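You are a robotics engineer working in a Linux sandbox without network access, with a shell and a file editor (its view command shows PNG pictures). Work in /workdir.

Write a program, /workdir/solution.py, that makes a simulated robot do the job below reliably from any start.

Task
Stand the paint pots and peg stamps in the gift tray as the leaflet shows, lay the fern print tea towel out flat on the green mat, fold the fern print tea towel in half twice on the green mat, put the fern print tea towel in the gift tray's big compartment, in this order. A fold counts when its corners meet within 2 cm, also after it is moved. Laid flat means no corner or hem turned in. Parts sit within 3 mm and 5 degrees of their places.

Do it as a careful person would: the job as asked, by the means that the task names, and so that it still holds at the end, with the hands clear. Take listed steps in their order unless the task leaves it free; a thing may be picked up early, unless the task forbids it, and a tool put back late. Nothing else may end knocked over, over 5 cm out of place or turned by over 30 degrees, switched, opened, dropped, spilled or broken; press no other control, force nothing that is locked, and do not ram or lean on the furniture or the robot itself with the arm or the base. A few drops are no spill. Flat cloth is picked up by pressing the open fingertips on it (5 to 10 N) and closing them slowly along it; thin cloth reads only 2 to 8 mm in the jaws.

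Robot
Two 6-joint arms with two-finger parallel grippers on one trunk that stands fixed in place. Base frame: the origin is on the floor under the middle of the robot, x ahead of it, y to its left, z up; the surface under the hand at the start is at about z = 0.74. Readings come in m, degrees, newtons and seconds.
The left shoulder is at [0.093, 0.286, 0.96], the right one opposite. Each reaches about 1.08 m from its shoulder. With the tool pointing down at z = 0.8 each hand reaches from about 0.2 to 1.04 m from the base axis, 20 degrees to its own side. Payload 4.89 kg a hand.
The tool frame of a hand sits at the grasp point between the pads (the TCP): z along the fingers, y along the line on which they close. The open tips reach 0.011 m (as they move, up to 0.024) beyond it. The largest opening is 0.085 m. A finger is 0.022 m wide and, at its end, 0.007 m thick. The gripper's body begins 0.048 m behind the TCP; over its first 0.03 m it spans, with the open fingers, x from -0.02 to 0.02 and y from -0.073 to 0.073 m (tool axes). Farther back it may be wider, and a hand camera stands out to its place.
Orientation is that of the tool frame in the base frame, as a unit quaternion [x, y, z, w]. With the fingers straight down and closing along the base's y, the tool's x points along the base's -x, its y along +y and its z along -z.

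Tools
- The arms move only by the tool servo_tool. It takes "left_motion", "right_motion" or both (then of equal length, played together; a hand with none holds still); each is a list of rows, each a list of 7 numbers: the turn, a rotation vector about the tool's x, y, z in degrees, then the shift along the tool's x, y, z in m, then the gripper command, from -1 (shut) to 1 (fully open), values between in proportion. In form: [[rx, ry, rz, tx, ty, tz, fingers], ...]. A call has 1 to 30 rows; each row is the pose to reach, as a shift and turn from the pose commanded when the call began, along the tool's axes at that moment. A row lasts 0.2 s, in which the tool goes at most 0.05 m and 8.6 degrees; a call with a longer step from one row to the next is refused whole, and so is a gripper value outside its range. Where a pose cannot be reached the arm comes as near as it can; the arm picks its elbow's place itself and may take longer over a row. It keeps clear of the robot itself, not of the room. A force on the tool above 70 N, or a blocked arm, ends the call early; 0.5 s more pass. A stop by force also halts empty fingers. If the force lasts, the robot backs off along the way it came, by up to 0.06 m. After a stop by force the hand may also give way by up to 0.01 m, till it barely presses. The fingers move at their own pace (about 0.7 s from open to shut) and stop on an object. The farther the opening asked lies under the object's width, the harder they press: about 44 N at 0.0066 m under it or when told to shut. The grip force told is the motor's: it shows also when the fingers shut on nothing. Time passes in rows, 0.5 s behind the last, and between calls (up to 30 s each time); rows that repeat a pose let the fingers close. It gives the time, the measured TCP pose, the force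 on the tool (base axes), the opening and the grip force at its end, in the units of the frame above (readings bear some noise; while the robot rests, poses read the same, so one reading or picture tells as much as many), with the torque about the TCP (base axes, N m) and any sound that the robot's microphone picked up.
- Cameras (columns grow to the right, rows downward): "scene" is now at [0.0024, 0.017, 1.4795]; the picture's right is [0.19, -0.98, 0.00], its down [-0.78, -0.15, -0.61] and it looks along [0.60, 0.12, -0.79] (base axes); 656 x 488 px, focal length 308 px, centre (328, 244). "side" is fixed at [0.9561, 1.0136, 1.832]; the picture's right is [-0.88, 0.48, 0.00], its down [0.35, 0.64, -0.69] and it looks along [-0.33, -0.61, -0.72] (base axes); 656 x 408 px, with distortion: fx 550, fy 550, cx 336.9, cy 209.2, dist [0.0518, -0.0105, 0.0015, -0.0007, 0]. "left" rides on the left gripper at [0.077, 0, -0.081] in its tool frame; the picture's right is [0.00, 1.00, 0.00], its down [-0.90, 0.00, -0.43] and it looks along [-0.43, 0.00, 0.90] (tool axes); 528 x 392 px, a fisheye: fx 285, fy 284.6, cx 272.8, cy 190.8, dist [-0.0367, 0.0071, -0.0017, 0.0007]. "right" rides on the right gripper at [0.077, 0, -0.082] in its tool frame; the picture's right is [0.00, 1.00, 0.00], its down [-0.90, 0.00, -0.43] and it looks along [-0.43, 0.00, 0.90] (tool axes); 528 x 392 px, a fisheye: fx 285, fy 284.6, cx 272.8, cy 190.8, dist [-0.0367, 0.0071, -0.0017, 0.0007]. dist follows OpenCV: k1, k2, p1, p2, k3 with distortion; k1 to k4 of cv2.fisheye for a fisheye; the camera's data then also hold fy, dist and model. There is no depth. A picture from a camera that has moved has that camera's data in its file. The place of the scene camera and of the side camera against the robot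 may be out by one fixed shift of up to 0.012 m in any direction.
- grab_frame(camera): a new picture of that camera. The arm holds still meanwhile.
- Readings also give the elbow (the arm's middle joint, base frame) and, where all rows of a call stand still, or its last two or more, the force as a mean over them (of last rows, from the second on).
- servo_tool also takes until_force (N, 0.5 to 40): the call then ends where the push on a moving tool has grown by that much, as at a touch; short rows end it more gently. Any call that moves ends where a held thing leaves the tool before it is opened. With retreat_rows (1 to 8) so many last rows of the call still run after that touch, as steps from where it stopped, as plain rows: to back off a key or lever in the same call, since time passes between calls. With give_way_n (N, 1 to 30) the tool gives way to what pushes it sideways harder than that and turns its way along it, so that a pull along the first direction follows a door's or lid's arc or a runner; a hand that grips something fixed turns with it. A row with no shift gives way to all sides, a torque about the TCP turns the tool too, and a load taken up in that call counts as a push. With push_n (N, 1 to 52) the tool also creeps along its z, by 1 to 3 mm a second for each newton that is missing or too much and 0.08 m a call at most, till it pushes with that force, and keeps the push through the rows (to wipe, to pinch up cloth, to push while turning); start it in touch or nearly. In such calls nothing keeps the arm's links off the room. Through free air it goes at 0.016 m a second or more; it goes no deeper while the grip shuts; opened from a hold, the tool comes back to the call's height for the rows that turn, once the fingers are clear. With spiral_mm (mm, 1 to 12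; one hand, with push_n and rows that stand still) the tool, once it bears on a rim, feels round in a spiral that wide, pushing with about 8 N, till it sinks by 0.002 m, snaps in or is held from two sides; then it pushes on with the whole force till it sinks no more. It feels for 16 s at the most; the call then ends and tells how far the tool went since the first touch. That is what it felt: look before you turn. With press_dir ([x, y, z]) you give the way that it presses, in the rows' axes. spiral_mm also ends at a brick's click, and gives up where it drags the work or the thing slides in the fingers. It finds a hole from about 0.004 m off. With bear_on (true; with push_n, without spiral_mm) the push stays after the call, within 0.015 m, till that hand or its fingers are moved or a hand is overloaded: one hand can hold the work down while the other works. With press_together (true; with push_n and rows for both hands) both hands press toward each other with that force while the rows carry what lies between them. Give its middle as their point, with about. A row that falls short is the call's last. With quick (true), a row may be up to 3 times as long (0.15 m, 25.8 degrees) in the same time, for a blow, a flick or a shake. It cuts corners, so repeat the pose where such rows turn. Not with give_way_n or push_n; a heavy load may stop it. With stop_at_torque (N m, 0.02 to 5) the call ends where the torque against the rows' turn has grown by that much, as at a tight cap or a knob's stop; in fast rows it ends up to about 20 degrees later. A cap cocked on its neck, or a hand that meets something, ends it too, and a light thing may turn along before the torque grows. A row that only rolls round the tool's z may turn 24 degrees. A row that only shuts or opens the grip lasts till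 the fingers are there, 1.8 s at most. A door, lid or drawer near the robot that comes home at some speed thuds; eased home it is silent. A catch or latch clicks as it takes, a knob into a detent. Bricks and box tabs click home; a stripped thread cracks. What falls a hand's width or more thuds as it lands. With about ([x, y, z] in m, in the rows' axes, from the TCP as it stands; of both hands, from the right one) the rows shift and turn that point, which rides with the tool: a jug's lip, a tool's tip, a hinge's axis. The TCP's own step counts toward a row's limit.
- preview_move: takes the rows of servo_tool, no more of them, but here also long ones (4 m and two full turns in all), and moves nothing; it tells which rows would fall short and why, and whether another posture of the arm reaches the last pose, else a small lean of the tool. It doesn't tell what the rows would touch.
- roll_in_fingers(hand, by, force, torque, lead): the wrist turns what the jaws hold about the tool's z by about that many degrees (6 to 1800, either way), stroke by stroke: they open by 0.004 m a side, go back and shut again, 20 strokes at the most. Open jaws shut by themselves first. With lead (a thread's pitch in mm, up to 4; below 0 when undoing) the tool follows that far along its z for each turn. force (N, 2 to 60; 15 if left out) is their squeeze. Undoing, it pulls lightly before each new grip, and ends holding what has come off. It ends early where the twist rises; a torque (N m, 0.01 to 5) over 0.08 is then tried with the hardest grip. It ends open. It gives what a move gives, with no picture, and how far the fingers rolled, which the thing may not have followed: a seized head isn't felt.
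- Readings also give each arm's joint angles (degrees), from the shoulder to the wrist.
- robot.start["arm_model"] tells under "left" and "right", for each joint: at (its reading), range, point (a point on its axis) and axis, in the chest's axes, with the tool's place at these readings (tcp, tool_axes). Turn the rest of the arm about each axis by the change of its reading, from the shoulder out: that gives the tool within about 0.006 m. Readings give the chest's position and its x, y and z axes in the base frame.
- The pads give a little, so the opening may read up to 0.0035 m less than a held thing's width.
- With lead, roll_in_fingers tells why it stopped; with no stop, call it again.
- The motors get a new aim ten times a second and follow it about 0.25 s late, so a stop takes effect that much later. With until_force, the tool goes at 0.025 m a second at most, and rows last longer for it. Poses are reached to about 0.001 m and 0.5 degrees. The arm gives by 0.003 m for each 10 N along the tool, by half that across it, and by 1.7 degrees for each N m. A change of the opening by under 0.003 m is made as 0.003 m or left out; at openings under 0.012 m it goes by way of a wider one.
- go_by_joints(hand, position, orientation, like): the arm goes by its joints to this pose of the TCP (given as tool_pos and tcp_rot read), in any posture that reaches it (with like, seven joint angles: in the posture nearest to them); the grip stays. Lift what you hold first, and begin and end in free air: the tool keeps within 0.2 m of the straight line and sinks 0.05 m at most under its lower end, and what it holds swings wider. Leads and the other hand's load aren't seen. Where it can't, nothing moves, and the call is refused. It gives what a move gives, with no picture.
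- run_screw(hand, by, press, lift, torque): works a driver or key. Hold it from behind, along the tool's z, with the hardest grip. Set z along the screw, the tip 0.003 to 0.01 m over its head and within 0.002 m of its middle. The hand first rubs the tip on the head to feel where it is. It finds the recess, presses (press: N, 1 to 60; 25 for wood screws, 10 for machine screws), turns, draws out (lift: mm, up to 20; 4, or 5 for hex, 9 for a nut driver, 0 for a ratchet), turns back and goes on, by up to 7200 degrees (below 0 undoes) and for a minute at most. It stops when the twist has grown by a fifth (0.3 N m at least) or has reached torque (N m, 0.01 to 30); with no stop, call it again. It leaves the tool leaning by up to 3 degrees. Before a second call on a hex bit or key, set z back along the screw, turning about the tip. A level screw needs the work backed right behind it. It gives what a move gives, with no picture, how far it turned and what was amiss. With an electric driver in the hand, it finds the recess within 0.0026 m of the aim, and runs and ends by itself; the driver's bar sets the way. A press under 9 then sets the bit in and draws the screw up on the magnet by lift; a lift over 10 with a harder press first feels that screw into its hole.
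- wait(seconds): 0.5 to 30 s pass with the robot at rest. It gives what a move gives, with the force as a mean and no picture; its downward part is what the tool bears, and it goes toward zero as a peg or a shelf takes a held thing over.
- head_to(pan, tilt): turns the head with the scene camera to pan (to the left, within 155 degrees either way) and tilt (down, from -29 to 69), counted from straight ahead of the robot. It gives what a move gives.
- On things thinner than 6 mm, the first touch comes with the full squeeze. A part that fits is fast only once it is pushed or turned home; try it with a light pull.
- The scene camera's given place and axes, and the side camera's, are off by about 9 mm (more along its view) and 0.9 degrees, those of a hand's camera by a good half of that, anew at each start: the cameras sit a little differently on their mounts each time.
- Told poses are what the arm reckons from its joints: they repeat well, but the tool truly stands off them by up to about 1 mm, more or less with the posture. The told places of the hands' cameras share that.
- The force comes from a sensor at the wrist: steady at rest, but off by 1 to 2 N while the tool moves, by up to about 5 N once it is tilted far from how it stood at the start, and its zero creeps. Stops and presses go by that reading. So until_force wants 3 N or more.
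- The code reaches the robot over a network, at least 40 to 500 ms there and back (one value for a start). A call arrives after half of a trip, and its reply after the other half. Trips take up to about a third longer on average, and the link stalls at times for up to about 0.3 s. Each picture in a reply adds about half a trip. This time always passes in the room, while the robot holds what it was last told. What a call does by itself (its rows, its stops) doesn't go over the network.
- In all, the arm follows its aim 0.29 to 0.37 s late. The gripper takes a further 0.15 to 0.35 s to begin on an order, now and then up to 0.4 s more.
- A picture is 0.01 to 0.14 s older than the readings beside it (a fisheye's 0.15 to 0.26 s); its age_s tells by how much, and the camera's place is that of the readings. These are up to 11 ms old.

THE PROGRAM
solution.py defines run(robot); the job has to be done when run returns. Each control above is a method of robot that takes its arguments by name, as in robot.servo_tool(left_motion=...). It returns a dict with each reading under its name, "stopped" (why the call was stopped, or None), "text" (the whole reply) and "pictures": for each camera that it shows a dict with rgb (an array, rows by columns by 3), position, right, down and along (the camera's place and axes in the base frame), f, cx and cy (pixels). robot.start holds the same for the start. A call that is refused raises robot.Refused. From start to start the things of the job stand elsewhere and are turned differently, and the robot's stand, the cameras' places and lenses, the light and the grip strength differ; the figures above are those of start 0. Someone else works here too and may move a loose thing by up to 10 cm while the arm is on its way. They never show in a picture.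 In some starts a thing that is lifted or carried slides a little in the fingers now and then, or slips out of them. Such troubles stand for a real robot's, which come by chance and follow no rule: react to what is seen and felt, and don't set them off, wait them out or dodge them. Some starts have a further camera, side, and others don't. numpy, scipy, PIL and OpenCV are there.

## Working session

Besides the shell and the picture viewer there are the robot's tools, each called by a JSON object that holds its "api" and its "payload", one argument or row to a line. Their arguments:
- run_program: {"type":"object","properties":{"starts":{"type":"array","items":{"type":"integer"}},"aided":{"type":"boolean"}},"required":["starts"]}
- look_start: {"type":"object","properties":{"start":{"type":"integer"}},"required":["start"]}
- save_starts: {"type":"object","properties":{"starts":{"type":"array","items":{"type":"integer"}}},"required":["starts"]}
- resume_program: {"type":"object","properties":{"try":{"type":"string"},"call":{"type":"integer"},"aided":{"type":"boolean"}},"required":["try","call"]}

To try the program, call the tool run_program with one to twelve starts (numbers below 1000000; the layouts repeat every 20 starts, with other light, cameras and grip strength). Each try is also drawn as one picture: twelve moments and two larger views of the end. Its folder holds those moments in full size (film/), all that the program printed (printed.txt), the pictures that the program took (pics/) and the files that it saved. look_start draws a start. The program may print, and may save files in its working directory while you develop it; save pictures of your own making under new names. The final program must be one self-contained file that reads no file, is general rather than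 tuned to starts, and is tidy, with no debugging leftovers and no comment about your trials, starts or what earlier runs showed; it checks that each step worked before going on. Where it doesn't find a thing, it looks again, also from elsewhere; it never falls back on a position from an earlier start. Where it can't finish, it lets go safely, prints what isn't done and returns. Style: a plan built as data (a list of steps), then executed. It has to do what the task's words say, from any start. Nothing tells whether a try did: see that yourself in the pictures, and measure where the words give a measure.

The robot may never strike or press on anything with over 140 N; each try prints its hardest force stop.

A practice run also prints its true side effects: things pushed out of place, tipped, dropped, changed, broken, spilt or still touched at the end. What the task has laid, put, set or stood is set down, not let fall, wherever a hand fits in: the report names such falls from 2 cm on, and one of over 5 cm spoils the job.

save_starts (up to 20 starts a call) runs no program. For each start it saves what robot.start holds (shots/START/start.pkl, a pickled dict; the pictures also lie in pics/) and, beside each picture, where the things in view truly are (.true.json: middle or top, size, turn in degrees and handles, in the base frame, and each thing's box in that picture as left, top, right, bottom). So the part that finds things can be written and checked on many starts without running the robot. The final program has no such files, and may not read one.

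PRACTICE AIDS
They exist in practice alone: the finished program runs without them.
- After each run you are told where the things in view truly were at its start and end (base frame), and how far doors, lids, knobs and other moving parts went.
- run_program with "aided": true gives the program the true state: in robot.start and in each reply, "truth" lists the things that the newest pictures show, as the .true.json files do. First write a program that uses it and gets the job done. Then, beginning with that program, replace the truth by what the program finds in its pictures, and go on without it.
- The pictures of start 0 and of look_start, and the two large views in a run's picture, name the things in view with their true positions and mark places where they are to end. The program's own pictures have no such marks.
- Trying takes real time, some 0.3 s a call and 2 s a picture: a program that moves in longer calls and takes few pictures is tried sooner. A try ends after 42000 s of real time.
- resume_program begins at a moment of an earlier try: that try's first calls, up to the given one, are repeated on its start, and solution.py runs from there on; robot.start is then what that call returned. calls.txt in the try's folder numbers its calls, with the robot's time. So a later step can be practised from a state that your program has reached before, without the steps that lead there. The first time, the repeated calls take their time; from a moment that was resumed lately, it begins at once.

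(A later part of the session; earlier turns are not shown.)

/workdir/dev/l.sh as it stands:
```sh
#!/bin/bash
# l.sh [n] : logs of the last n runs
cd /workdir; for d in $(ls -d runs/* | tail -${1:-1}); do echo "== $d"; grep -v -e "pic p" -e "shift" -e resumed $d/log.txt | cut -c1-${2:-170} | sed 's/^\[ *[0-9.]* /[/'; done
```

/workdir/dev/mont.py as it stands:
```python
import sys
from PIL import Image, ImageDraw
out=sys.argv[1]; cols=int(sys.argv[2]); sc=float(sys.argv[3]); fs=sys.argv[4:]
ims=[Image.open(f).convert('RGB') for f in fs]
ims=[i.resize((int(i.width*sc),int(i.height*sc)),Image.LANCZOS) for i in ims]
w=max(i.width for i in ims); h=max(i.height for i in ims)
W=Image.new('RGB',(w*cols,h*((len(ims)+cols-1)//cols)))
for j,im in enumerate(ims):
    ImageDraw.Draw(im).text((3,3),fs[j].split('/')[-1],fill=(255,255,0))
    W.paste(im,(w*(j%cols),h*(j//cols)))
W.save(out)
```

```bash
cd /workdir; dev/l.sh 1 | grep -v -e "o0. area" -e "pinch " -e '^  ' 
```

```text
== runs/044_start0
[c16] s01 shut [4.0, 3.2] a103/-218 b102/216 c103/218 d100/-219
[c18] s02 hung [4.0, 2.9] a105/-217 b103/214 c102/219 d105/-213
[c21] s03 beyond [4.0, 2.9] a104/-218 b103/214 c103/219 d106/-214
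[c24] s04 tail [4.0, 2.9] a105/-218 b103/215 c102/220 d101/-218
[c34] ab 433 cd 438 bc 5 da 4 ac 437 bd 434 [135.6 152.4 431.9 437.5] a(494,-164,2) b(403,259,1) c(404,264,1) d(498,-164,1)
[c44] s05 shut [3.6, 4.0] a171/-74 b174/-53 c185/-46 d172/-71
[c46] s06 hung [3.6, 4.0] a169/-86 b175/-32 c191/-18 d172/-81
[c50] s07 beyond [3.6, 4.0] a169/-88 b174/-34 c191/-19 d173/-83
[c53] s08 tail [3.6, 3.6] a159/-92 b176/-51 c186/-46 d162/-90
[c63] ab 45 cd 51 bc 12 da 4 ac 54 bd 42 [154.1 179.2 198.1 224.7] a(436,-91,4) b(418,-50,4) c(408,-45,1) d(433,-89,4)
```

```bash
cd /workdir; d=runs/044_start0; ls $d/p* | grep png | tr '\n' ' ' | sed 's#runs/044_start0/##g'; python dev/mont.py dev/m.png 3 1.0 $d/o02.png $d/p008_left.png $d/s05.png $d/s07.png $d/s08.png $d/p013_left.png
```

```text
p001_left.png p002_left.png p003_left.png p004_left.png p005_right.png p006_left.png p007_left.png p008_left.png p009_left.png p010_left.png p011_right.png p012_left.png p013_left.png p014_left.png p015_left.png 173_left.png 175_left.png 177_left.png 179_left.png 181_left.png 184_right.png 189_left.png 190_left.png 193_scene.png 196_left.png 199_left.png 206_left.png 208_left.png 210_left.png 212_left.png 215_right.png 220_left.png 221_left.png 223_scene.png 227_left.png 230_left.png 237_left.png 239_left.png 241_left.png 
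```

View /workdir/dev/m.png

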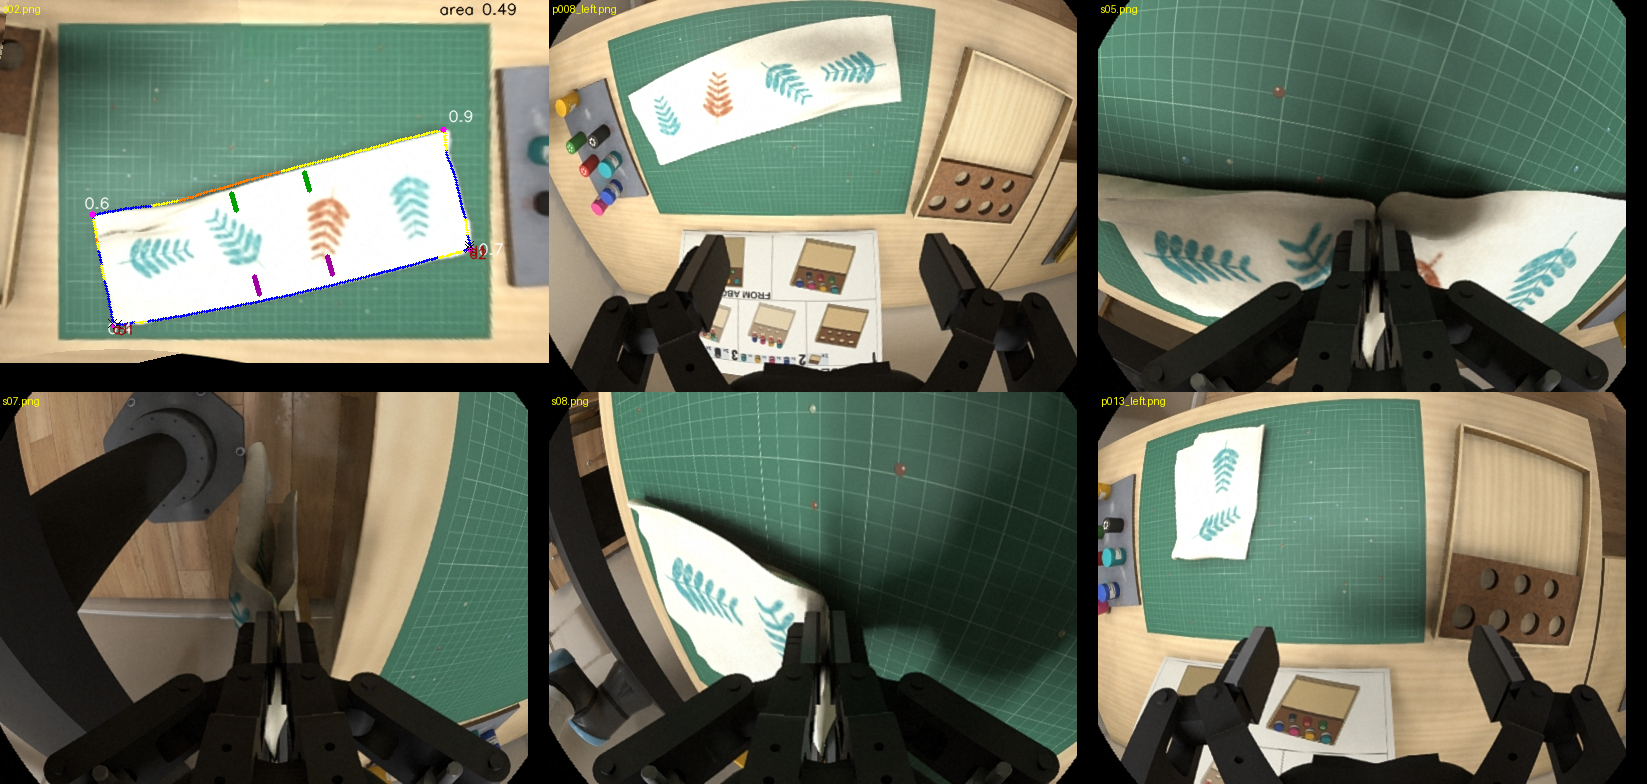

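```bash
cd /workdir; ls; wc -l src/*.py; cat exp/r13.py
```

```text
__pycache__
build.sh
dev
exp
pics
runs
shots
solution.py
src
start0
    86 src/a_head.py
    72 src/b_camera.py
    85 src/base0.py
   149 src/c_rig.py
   151 src/d_mat.py
   211 src/e_parts.py
    88 src/f_tray.py
    86 src/g_bench.py
   330 src/h_pack.py
   163 src/i_towel.py
   253 src/j_cloth.py
   131 src/k_spread.py
    88 src/l_fold.py
    56 src/z_dev.py
    99 src/z_dev2.py
  2048 total
def legs(rig, what, hands, cam=None):
    snap(rig, cam or hands[0]); C = np.array(TRUTH['fern print tea towel']['own_corners']); txt = ''
    tips = {h: rig.pose(h)[0] + tip_reach(rig.width(h)) * rig.pose(h)[1][:, 2] for h in hands}
    bar = unit(tips['left'] - tips['right']); d = (C - (tips['left'] + tips['right']) / 2) * 1000; out = d @ bar; leg = np.linalg.norm(d - np.outer(out, bar), axis=1)
    log(f"s{_state['s']:02d}", what, [round(rig.width(h) * 1000, 1) for h in hands], ' '.join(f"{'abcd'[k]}{leg[k]:.0f}/{out[k]:.0f}" for k in range(4)))
def comb(cloth, depth, end, angle, after=0.0, aside=0.0):
    mat = cloth.bench.mat; edge = -mat.half[0] - 0.03
    cloth.swing(cloth.middle(), depth + 0.04, rest=2); legs(cloth.rig, 'hung', HANDS, 'scene')
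    if abs(angle) > 20: cloth.swing(cloth.middle(), depth + 0.04, angle); angle = 0.0
    cloth.swing(mat.point([edge - 0.05, aside]), depth + 0.04, angle)
    cloth.swing(mat.point([edge - 0.05, aside]), 0.025, rest=2); legs(cloth.rig, 'beyond', HANDS)
    cloth.swing(mat.point([edge + depth, aside]), 0.018, step=0.015)
    cloth.swing(mat.point([end, aside]), 0.013, after, lean=-30, step=0.015); legs(cloth.rig, 'tail', HANDS)
    cloth.release(*cloth.held, opening=0.026)
def fold_a(bench, cloth, span=0.085, inset=0.016):
    rig, mat = bench.rig, bench.mat; f = Folder(cloth); cloth.look()
    right, left, across = f.middle_line(direction(mat.yaw + 90)); along = unit(left - right)
    grips = {hand: Grip(end - SIDE[hand] * inset * along, left_of(along), -SIDE[hand] * along, True, -90.0 * SIDE[hand], span) for hand, end in (("left", left), ("right", right))}
    cloth.pinch(grips); legs(rig, 'shut', HANDS)
    comb(cloth, (across - span) / 2, -0.025, wrap(mat.yaw + 90 - heading(cloth.bar())), 12)
    o = cloth.look(); log(fold_truth(), o.sides() * 1000, corner_text())
def fold_b(bench, cloth, span=0.085, fresh=True, inset=0.02, pitch=12):
    rig, mat = bench.rig, bench.mat; f = Folder(cloth)
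    if fresh: cloth.look()
    right, left, across = f.middle_line(direction(mat.yaw)); along = unit(left - right)
    grips = {hand: Grip(end - SIDE[hand] * inset * along, left_of(along), -SIDE[hand] * along, True, heading(-SIDE[hand] * along), span, pitch=pitch) for hand, end in (("left", left), ("right", right))}
    cloth.pinch(grips); legs(rig, 'shut', HANDS)
    comb(cloth, (across - span) / 2, 0.02, wrap(mat.yaw + 90 - heading(cloth.bar())), 0, -mat.centre[1])
    o = cloth.look(); log(fold_truth(), o.sides() * 1000, corner_text()); print(fold_truth())
```

```bash
cd /workdir; cat src/j_cloth.py src/l_fold.py
```

```text
# ---------------------------------------------------------------- handling cloth

SPAN = 0.04  # the opening from which the fingers gather cloth
PRESS = 9.0  # newtons, with which they bear on it
INSET = 0.011  # from a hem to the middle of the fingertips
BRINK = 0.006  # from a corner to the inner face of the finger that is set on it
CAMERA = np.array([0.077, 0.0, -0.081])  # in the tool's frame
EMPTY = 0.0015  # shut fingers that read less hold no cloth


class Grip:
    """A pinch: the fingers meet at spot, both moving or only the one that goes along, whose tip may dip lower."""

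    def __init__(self, spot, along, inward, centred=False, yaw=0.0, span=SPAN, dip=0.0, pitch=0.0):
        self.spot, self.along, self.inward = np.array(spot), unit(along), unit(inward)
        self.centred, self.yaw, self.span, self.dip, self.pitch = centred, yaw, span, dip, pitch

    @classmethod
    def at_corner(cls, corner, way):
        along = corner.edges[way]
        inward = way * left_of(along)
        return cls(corner.tip + (SPAN + BRINK) * along + INSET * inward, along, inward)

    @property
    def start(self):
        """Where the middle between the open fingers is."""
        return self.spot - self.along * self.span / 2 * (not self.centred)


class Cloth:
    """Looks at the towel, pinches it, lifts it and lays it down."""

    def __init__(self, bench):
        self.bench, self.rig = bench, bench.rig
        self.held = set()
        self.outward = {}
        self.pitch = 0.0
        self.outline = None

    def look(self):
        """The towel's outline, from three places above the mat."""
        rig, mat, pictures = self.rig, self.bench.mat, []
        hand = "right" if "left" in self.held else "left"
        if not self.held:
            self.bench.park(OTHER[hand])
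        rig.rise(hand, CRUISE)
        for ahead, aside in ((0.04, 0.18), (-0.18, 0.1), (0.0, -0.02 if self.held else -0.06)):
            for back in np.arange(0, 0.2, 0.02):
                axes = tool(0, np.degrees(np.arctan2(back - ahead, 0.4)) - 12)
                place = at(mat.point([ahead - back, SIDE[hand] * aside]), TABLE + 0.4) - axes @ CAMERA
                if rig.room(hand, place, axes) > 6:
                    break
            rig.go(hand, (place, axes, WIDE), rest=1)
            pictures.append(rig.picture(hand))
        self.outline = Outline(pictures, mat)
        return self.outline

    def stance(self, hand, grip):
        """Tool axes for a pinch, as upright and as near the grip's yaw as the arm allows; None if out of reach."""
        yaw = grip.yaw + wrap(heading(grip.along) + 90 - grip.yaw, 180)
        roll = Rotation.from_rotvec(at(left_of(grip.along), 0.0) * -grip.dip / grip.span).as_matrix()
        for pitch in grip.pitch + np.array([0, 8, -8, 16, -16, 24, -24]):
            for axes in (roll @ tool(yaw, pitch), roll @ tool(wrap(yaw + 180), pitch)):
                rooms = (self.rig.room(hand, self.touching(spot, axes, 0.0) + lift * UP, axes)
                         for spot, lift in ((grip.start, 0.09), (grip.spot, 0.0)))
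                if abs(yaw_of(axes)) < max(135, abs(grip.yaw) + 10) and all(room > 4 for room in rooms):
                    return axes
        return None

    def aloft(self, hand, tips, yaw, lean=0.0):
        """The pose with the fingertips at a place, pointing ahead by that lean, or as nearly so as the arm allows."""
        choices = []
        for slant in sorted(range(-36, 61, 6), key=lambda angle: abs(angle - lean)):
            axes = turn("y", -slant) @ tool(yaw, self.pitch)
            place = tips - tip_reach(0.0) * axes[:, 2]
            choices.append((self.rig.room(hand, place, axes), place, axes))
            if choices[-1][0] > 12:
                break
        return max(choices, key=lambda choice: choice[0])[1:]

    def tips(self, hand):
        place, axes = self.rig.aim[hand]
        return place + tip_reach(0.0) * axes[:, 2]

    def touching(self, spot, axes, opening):
        """Where the TCP is with the fingertips on the table at a spot."""
        return at(spot, TABLE + 0.011 * abs(axes[2, 0])) - tip_reach(opening) * axes[:, 2]

    def approach(self, hand, grip):
        """Brings the open fingers over a grip, and corrects the grip by a close look."""
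        rig, axes = self.rig, self.stance(hand, grip)
        if axes is None or rig.go(hand, (self.touching(grip.start, axes, SPAN) + 0.09 * UP, axes, grip.span), rest=1):
            raise Trouble("a hand doesn't get to the towel")
        shift = self.outline.shift(rig.picture(hand), grip.start, self.bench.mat)
        if shift is None:
            raise Trouble("the towel isn't where it was")
        grip.spot = grip.spot + shift

    def pinch(self, grips):
        """Presses the open fingertips of one hand or both on the cloth and closes them along it."""
        rig = self.rig
        for hand in sorted(grips):
            self.approach(hand, grips[hand])
        places = {h: self.touching(grip.start, rig.aim[h][1], grip.span) for h, grip in grips.items()}
        if rig.move(**{h: (place + 0.02 * UP,) for h, place in places.items()}):
            raise Trouble("a hand doesn't get to the towel")
        rig.move(step=0.005, options={"until_force": 5}, **{h: (place + 0.003 * UP,) for h, place in places.items()})
        rig.move(rest=1, options={"push_n": PRESS}, **{h: (None,) for h in grips})
        tracks = {}
        for hand, grip in grips.items():
            poses = []
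            for share in (0.25, 0.5, 0.75, 1.0):
                poses += [(None, None, grip.span * (1 - share))]
                poses += [(rig.aim[hand][0] + at(share * (grip.spot - grip.start), 0.0),)] * (not grip.centred)
            tracks[hand] = rig.track(hand, poses + [(None,)])
            self.outward[hand] = -np.sign(grip.along @ rig.aim[hand][1][:2, 1])
            self.pitch = grip.pitch
        rig.play(tracks, push_n=PRESS)
        self.held |= set(grips)
        self.check(None)

    def check(self, stopped):
        """Makes sure that a move went through with the cloth still in the fingers."""
        if any(self.rig.width(hand) < EMPTY for hand in self.held):
            raise Trouble("the towel isn't in the fingers")
        if stopped:
            raise Trouble("a hand didn't get there with the towel")

    def release(self, *hands, opening=SPAN):
        """Opens the fingers and lifts them off."""
        rig = self.rig
        rig.move(rest=1, **{h: (None, None, opening) for h in hands})
        clear = {h: (rig.aim[h][0] - 0.07 * rig.aim[h][1][:, 2],) for h in hands}
        if rig.move(step=0.025, **clear):
            rig.move(step=0.025, **clear)
        self.held -= set(hands)

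    def smooth_out(self, span, level=TABLE):
        """Lets go by undoing the pinch: the loose end is swept under the outer finger, which draws the ridge flat."""
        rig, tracks = self.rig, {}
        for hand in self.held:
            axes, spot = rig.aim[hand][1], self.tips(hand)[:2]
            way = self.outward[hand] * unit(axes[:2, 1])

            def pose(out, lift, opening=0.0):
                return (self.touching(spot + out * way, axes, opening) + (level - TABLE + lift) * UP,)

            poses = [pose(0, 0.02), pose(-0.006, 0.011), pose(-0.012, 0.005), pose(-0.014, 0.001), pose(-0.014, 0.001), pose(0, 0.001)]
            for opening in np.linspace(0, span, 5)[1:]:
                poses += [pose(opening / 2, 0.001, opening), (None, None, opening)]
            tracks[hand] = rig.track(hand, poses)
        rig.play(tracks)
        self.release(*tracks, opening=span)

    def trail(self, hand, inward):
        """Lets the towel hang from one hand, and draws it out along the mat toward that hand's side."""
        rig, mat, side = self.rig, self.bench.mat, SIDE[hand]
        self.bench.park(OTHER[hand])
        yaw = wrap(yaw_of(rig.aim[hand][1]) - 90 * side - heading(inward))
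        yaw = yaw if abs(yaw) < 120 else wrap(yaw + 180)
        ahead = min(0.0, 0.72 - mat.centre[0])
        top, *way_down = (self.aloft(hand, at(mat.point([ahead, aside * side]), TABLE + height), yaw)
                          for aside, height in ((-0.15, 0.535), (-0.12, 0.49), (0.05, 0.32), (0.25, 0.12), (0.3, 0.09)))
        halfway = self.aloft(hand, at((self.tips(hand) + top[0]) / 2, TABLE + 0.33), (yaw + yaw_of(rig.aim[hand][1])) / 2)
        self.check(rig.go(hand, halfway, top, step=0.035, rest=4))
        self.check(rig.go(hand, *way_down, step=0.03))

    def middle(self):
        return np.mean([self.tips(h) for h in self.held], axis=0)

    def bar(self):
        """From the right hand's fingertips to the left one's."""
        return (self.tips("left") - self.tips("right"))[:2]

    def spread(self):
        return float(np.linalg.norm(self.bar()))

    def swing(self, middle, height, angle=0.0, scale=1.0, lean=0.0, step=0.03, rest=0):
        """Moves the hands that hold the cloth like the ends of a bar, which turns by an angle and grows by a scale."""
        hands, centre, goal = sorted(self.held), self.middle(), at(middle, TABLE + height)

        def tips(hand, share):
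            arm = (self.tips(hand) - centre) * [1 + share * (scale - 1), 1 + share * (scale - 1), 1 - share]
            return centre + share * (goal - centre) + turn("z", share * angle) @ arm

        first = {h: self.rig.aim[h][1] for h in hands}
        limit = {h: max(135, abs(swivel(first[h]))) for h in hands}
        last = {h: self.aloft(h, tips(h, 1.0), np.clip(swivel(first[h]) + angle, -limit[h], limit[h]), lean)[1] for h in hands}
        turning = max(10 * Rotation.from_matrix(first[h].T @ between(first[h], last[h], 0.1)).magnitude() for h in hands)
        longest = max(distance(tips(h, 0.0), tips(h, 0.1)) for h in hands) * 10
        rows = int(max(longest / step, turning / 0.12)) + 1
        tracks = {h: [] for h in hands}
        for hand in hands:
            for share in np.r_[np.linspace(0, 1, rows + 1)[1:], [1.0] * rest]:
                axes = between(first[hand], last[hand], share)
                tracks[hand].append((tips(hand, share) - tip_reach(0.0) * axes[:, 2], axes, 0.0))
        self.check(self.rig.play(tracks))

    def stretch(self, longest):
        """Draws the hands apart till the cloth between them is taut, or they are that far apart."""
        rig = self.rig
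        way, slack = unit(self.tips("left") - self.tips("right")), longest - self.spread()
        if slack > 0.004 and rig.move(step=0.0025, options={"until_force": 3.5},
                                      **{h: (rig.aim[h][0] + SIDE[h] * way * slack / 2,) for h in HANDS}):
            rig.move(**{h: (rig.aim[h][0] - SIDE[h] * way * 0.002,) for h in HANDS})
        self.check(None)

    def hoist(self):
        """Hangs the towel between both hands, taut, over the middle of the mat."""
        mat = self.bench.mat
        near = mat.point([min(0.0, 0.72 - mat.centre[0]), 0.0])
        self.swing((self.middle()[:2] + near) / 2, 0.17, scale=0.96)
        self.swing(near, LONG + 0.01, wrap(mat.yaw + 90 - heading(self.bar())), rest=2)
        self.stretch(np.hypot(LONG, SHORT) - 0.02)

    def lay(self, way, depth, end, course, floor=0.0):
        """Lays down what hangs that deep so that it trails, going that way to end by a course of (drag to come, length laid)."""
        for k, (drag, laid) in enumerate(course):
            self.swing(end - (depth - laid + drag) * way, floor + depth - laid, step=0.02 if k else 0.03, rest=0 if k else 3)
        self.swing(end, floor + 0.022, step=0.02, rest=1)

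    def lay_out(self, away, depth, end, floor=0.0):
        """Lays the towel on the mat, going away from the robot (1) over the table's edge, or toward it (-1)."""
        mat = self.bench.mat
        if away > 0:
            drag = end[0] + mat.half[0] + 0.055 - depth
            course = (drag, -0.03), (drag + 0.03, 0.02), (0.03, 0.04)
        else:
            drag = min(mat.half[0] - 0.025 - end[0] - depth, 0.09)
            course = (drag, -0.025), (0.01 + drag / 2, 0.015), (0.015, 0.06)
        self.lay(away * direction(mat.yaw), depth, mat.point(end), course, floor)

    def free_empty_hands(self):
        for hand in [h for h in self.held if self.rig.width(h) < EMPTY]:
            self.release(hand)

    def put_down(self):
        """Lowers what the hands still hold onto the mat and lets go."""
        rig, mat = self.rig, self.bench.mat
        self.free_empty_hands()
        if len(self.held) == 1:
            hand = next(iter(self.held))
            self.bench.park(OTHER[hand])
            spot, yaw = mat.point(np.clip(mat.local(self.tips(hand)), [-0.03, -0.1], [0.03, 0.1])), swivel(rig.aim[hand][1])
            rig.go(hand, *(self.aloft(hand, at(spot, z), yaw) for z in (self.tips(hand)[2], TABLE + 0.04)), step=0.03)
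        elif self.held:
            shift = at(mat.centre - self.middle()[:2], 0.0)
            rig.move(step=0.03, **{h: (rig.aim[h][0] + shift,) for h in HANDS})
            rig.move(step=0.03, **{h: (rig.aim[h][0] + (TABLE + 0.04 - self.tips(h)[2]) * UP,) for h in HANDS})
        if self.held:
            self.release(*self.held)


# ---------------------------------------------------------------- folding the towel and putting it in the tray

# courses of (drag to come, length laid): sideways on the mat, and over the tray's rim
LONG_RUN = ((0.09, -0.03), (0.05, 0.015), (0.015, 0.06))
OVER_RIM = ((0.015, -0.03), (0.03, 0.0), (0.01, 0.03))


class Folder:
    """Folds by pinching up both ends of the middle line, lifting, and laying the hanging halves down together."""

    def __init__(self, cloth):
        self.cloth, self.rig, self.bench, self.mat = cloth, cloth.rig, cloth.bench, cloth.bench.mat
        self.to_crease = self.to_curl = None

    def middle_line(self, way):
        """The ends of the middle line that lies most nearly along a way, first the one behind; and the length across."""
        frame = self.cloth.outline.frame()
        middles = (frame + np.roll(frame, -1, 0)) / 2
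        k = max(range(4), key=lambda n: unit(middles[n - 2] - middles[n]) @ way)
        return middles[k], middles[k - 2], distance(middles[k - 1], middles[k - 3])

    def lift(self, grips, across):
        """Hangs the towel by its middle line, and gives how deep it hangs."""
        cloth = self.cloth
        cloth.pinch(grips)
        depth, spread = (across - grips["left"].span) / 2, cloth.spread()
        cloth.swing(cloth.middle(), depth + 0.03)
        cloth.swing(cloth.middle(), depth + 0.03, wrap(self.mat.yaw - heading(cloth.bar()), 90))
        cloth.stretch(spread + 0.015)
        return depth

    def settle(self, way, size):
        """Sets the crease down, lets go, and makes sure that no layer stands out beyond the others."""
        cloth = self.cloth
        cloth.swing(cloth.middle()[:2] + 0.004 * way, 0.008, step=0.01)
        cloth.release(*HANDS, opening=0.026)
        outline = cloth.look()
        excess = outline.sides() - np.repeat(sorted(size), 2)
        if excess.max() > 0.019 or excess.min() < -0.016:
            raise Trouble("the corners of the fold don't meet")

    def first(self):
        """Brings the short hems together; the corner that curls most is to trail, so that it isn't turned under."""
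        cloth, mat, outline = self.cloth, self.mat, self.cloth.outline
        self.to_curl = max(outline.frame(), key=lambda point: outline.corner_near(point).flaw) - outline.centre
        near, far, across = self.middle_line(direction(mat.yaw))
        along = unit(far - near)
        ends = [Grip(end + way * (INSET + 0.003) * along, left_of(along), way * along, centred=True) for way, end in ((1, near), (-1, far))]

        def merit(hand):
            room = self.rig.room(hand, *cloth.aloft(hand, at(mat.point([0.12, -0.17 * SIDE[hand]]), TABLE + 0.23), 0.0))
            return cloth.stance(hand, ends[1]) is not None, min(room, 12), -SIDE[hand] * self.to_curl[1]

        hand = max(HANDS, key=merit)
        way = self.to_crease = direction(mat.yaw + 90 * SIDE[hand])
        depth = self.lift({hand: ends[1], OTHER[hand]: ends[0]}, across)
        cloth.lay(way, depth, mat.point([-0.015, 0.0]) + 0.15 * way, LONG_RUN)
        self.settle(way, (SHORT, LONG / 2))

    def second(self):
        """Brings the long hems together."""
        cloth, mat = self.cloth, self.mat
        right, left, across = self.middle_line(direction(mat.yaw + 90))
        along, away = unit(left - right), -np.sign(self.to_curl[0])
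        grips = {hand: Grip(end - SIDE[hand] * 0.022 * along, left_of(along), -SIDE[hand] * along, True, -90.0 * SIDE[hand], 0.07)
                 for hand, end in (("left", left), ("right", right))}
        depth = self.lift(grips, across)
        cloth.lay_out(away, depth, [0.055 * away - 0.045, 0.06])
        self.settle(away * direction(mat.yaw), (SHORT / 2, LONG / 2))

    def stow(self):
        """Takes all layers at the first crease, and lays the towel along the big compartment."""
        cloth, tray, span = self.cloth, self.bench.tray, 0.065
        hems, crease, _ = self.middle_line(self.to_crease)
        outward, length = unit(crease - hems), distance(crease, hems)
        self.bench.park("right")
        cloth.pinch({"left": Grip(crease - (span - 0.004) * outward, -outward, -outward, span=span, dip=0.0036)})
        depth, yaw = length - span + 0.004, swivel(self.rig.aim["left"][1])
        angle = min((wrap(tray.yaw + k - heading(outward)) for k in (0, 180)), key=lambda a: abs(yaw + a))
        way = direction(heading(outward) + angle)
        end = tray.point(COMPARTMENT) + (depth - length / 2) * way
        cloth.swing(cloth.middle()[:2] - 0.3 * depth * outward, 0.6 * depth, step=0.02)
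        cloth.swing(cloth.middle()[:2] - 0.3 * depth * outward, depth + 0.1, step=0.02)
        cloth.swing(end - (depth + 0.045) * way, depth + 0.1, angle)
        cloth.lay(way, depth, end, OVER_RIM, TRAY_FLOOR - TABLE + 0.006)
        cloth.smooth_out(0.055, TRAY_FLOOR + 0.005)
```

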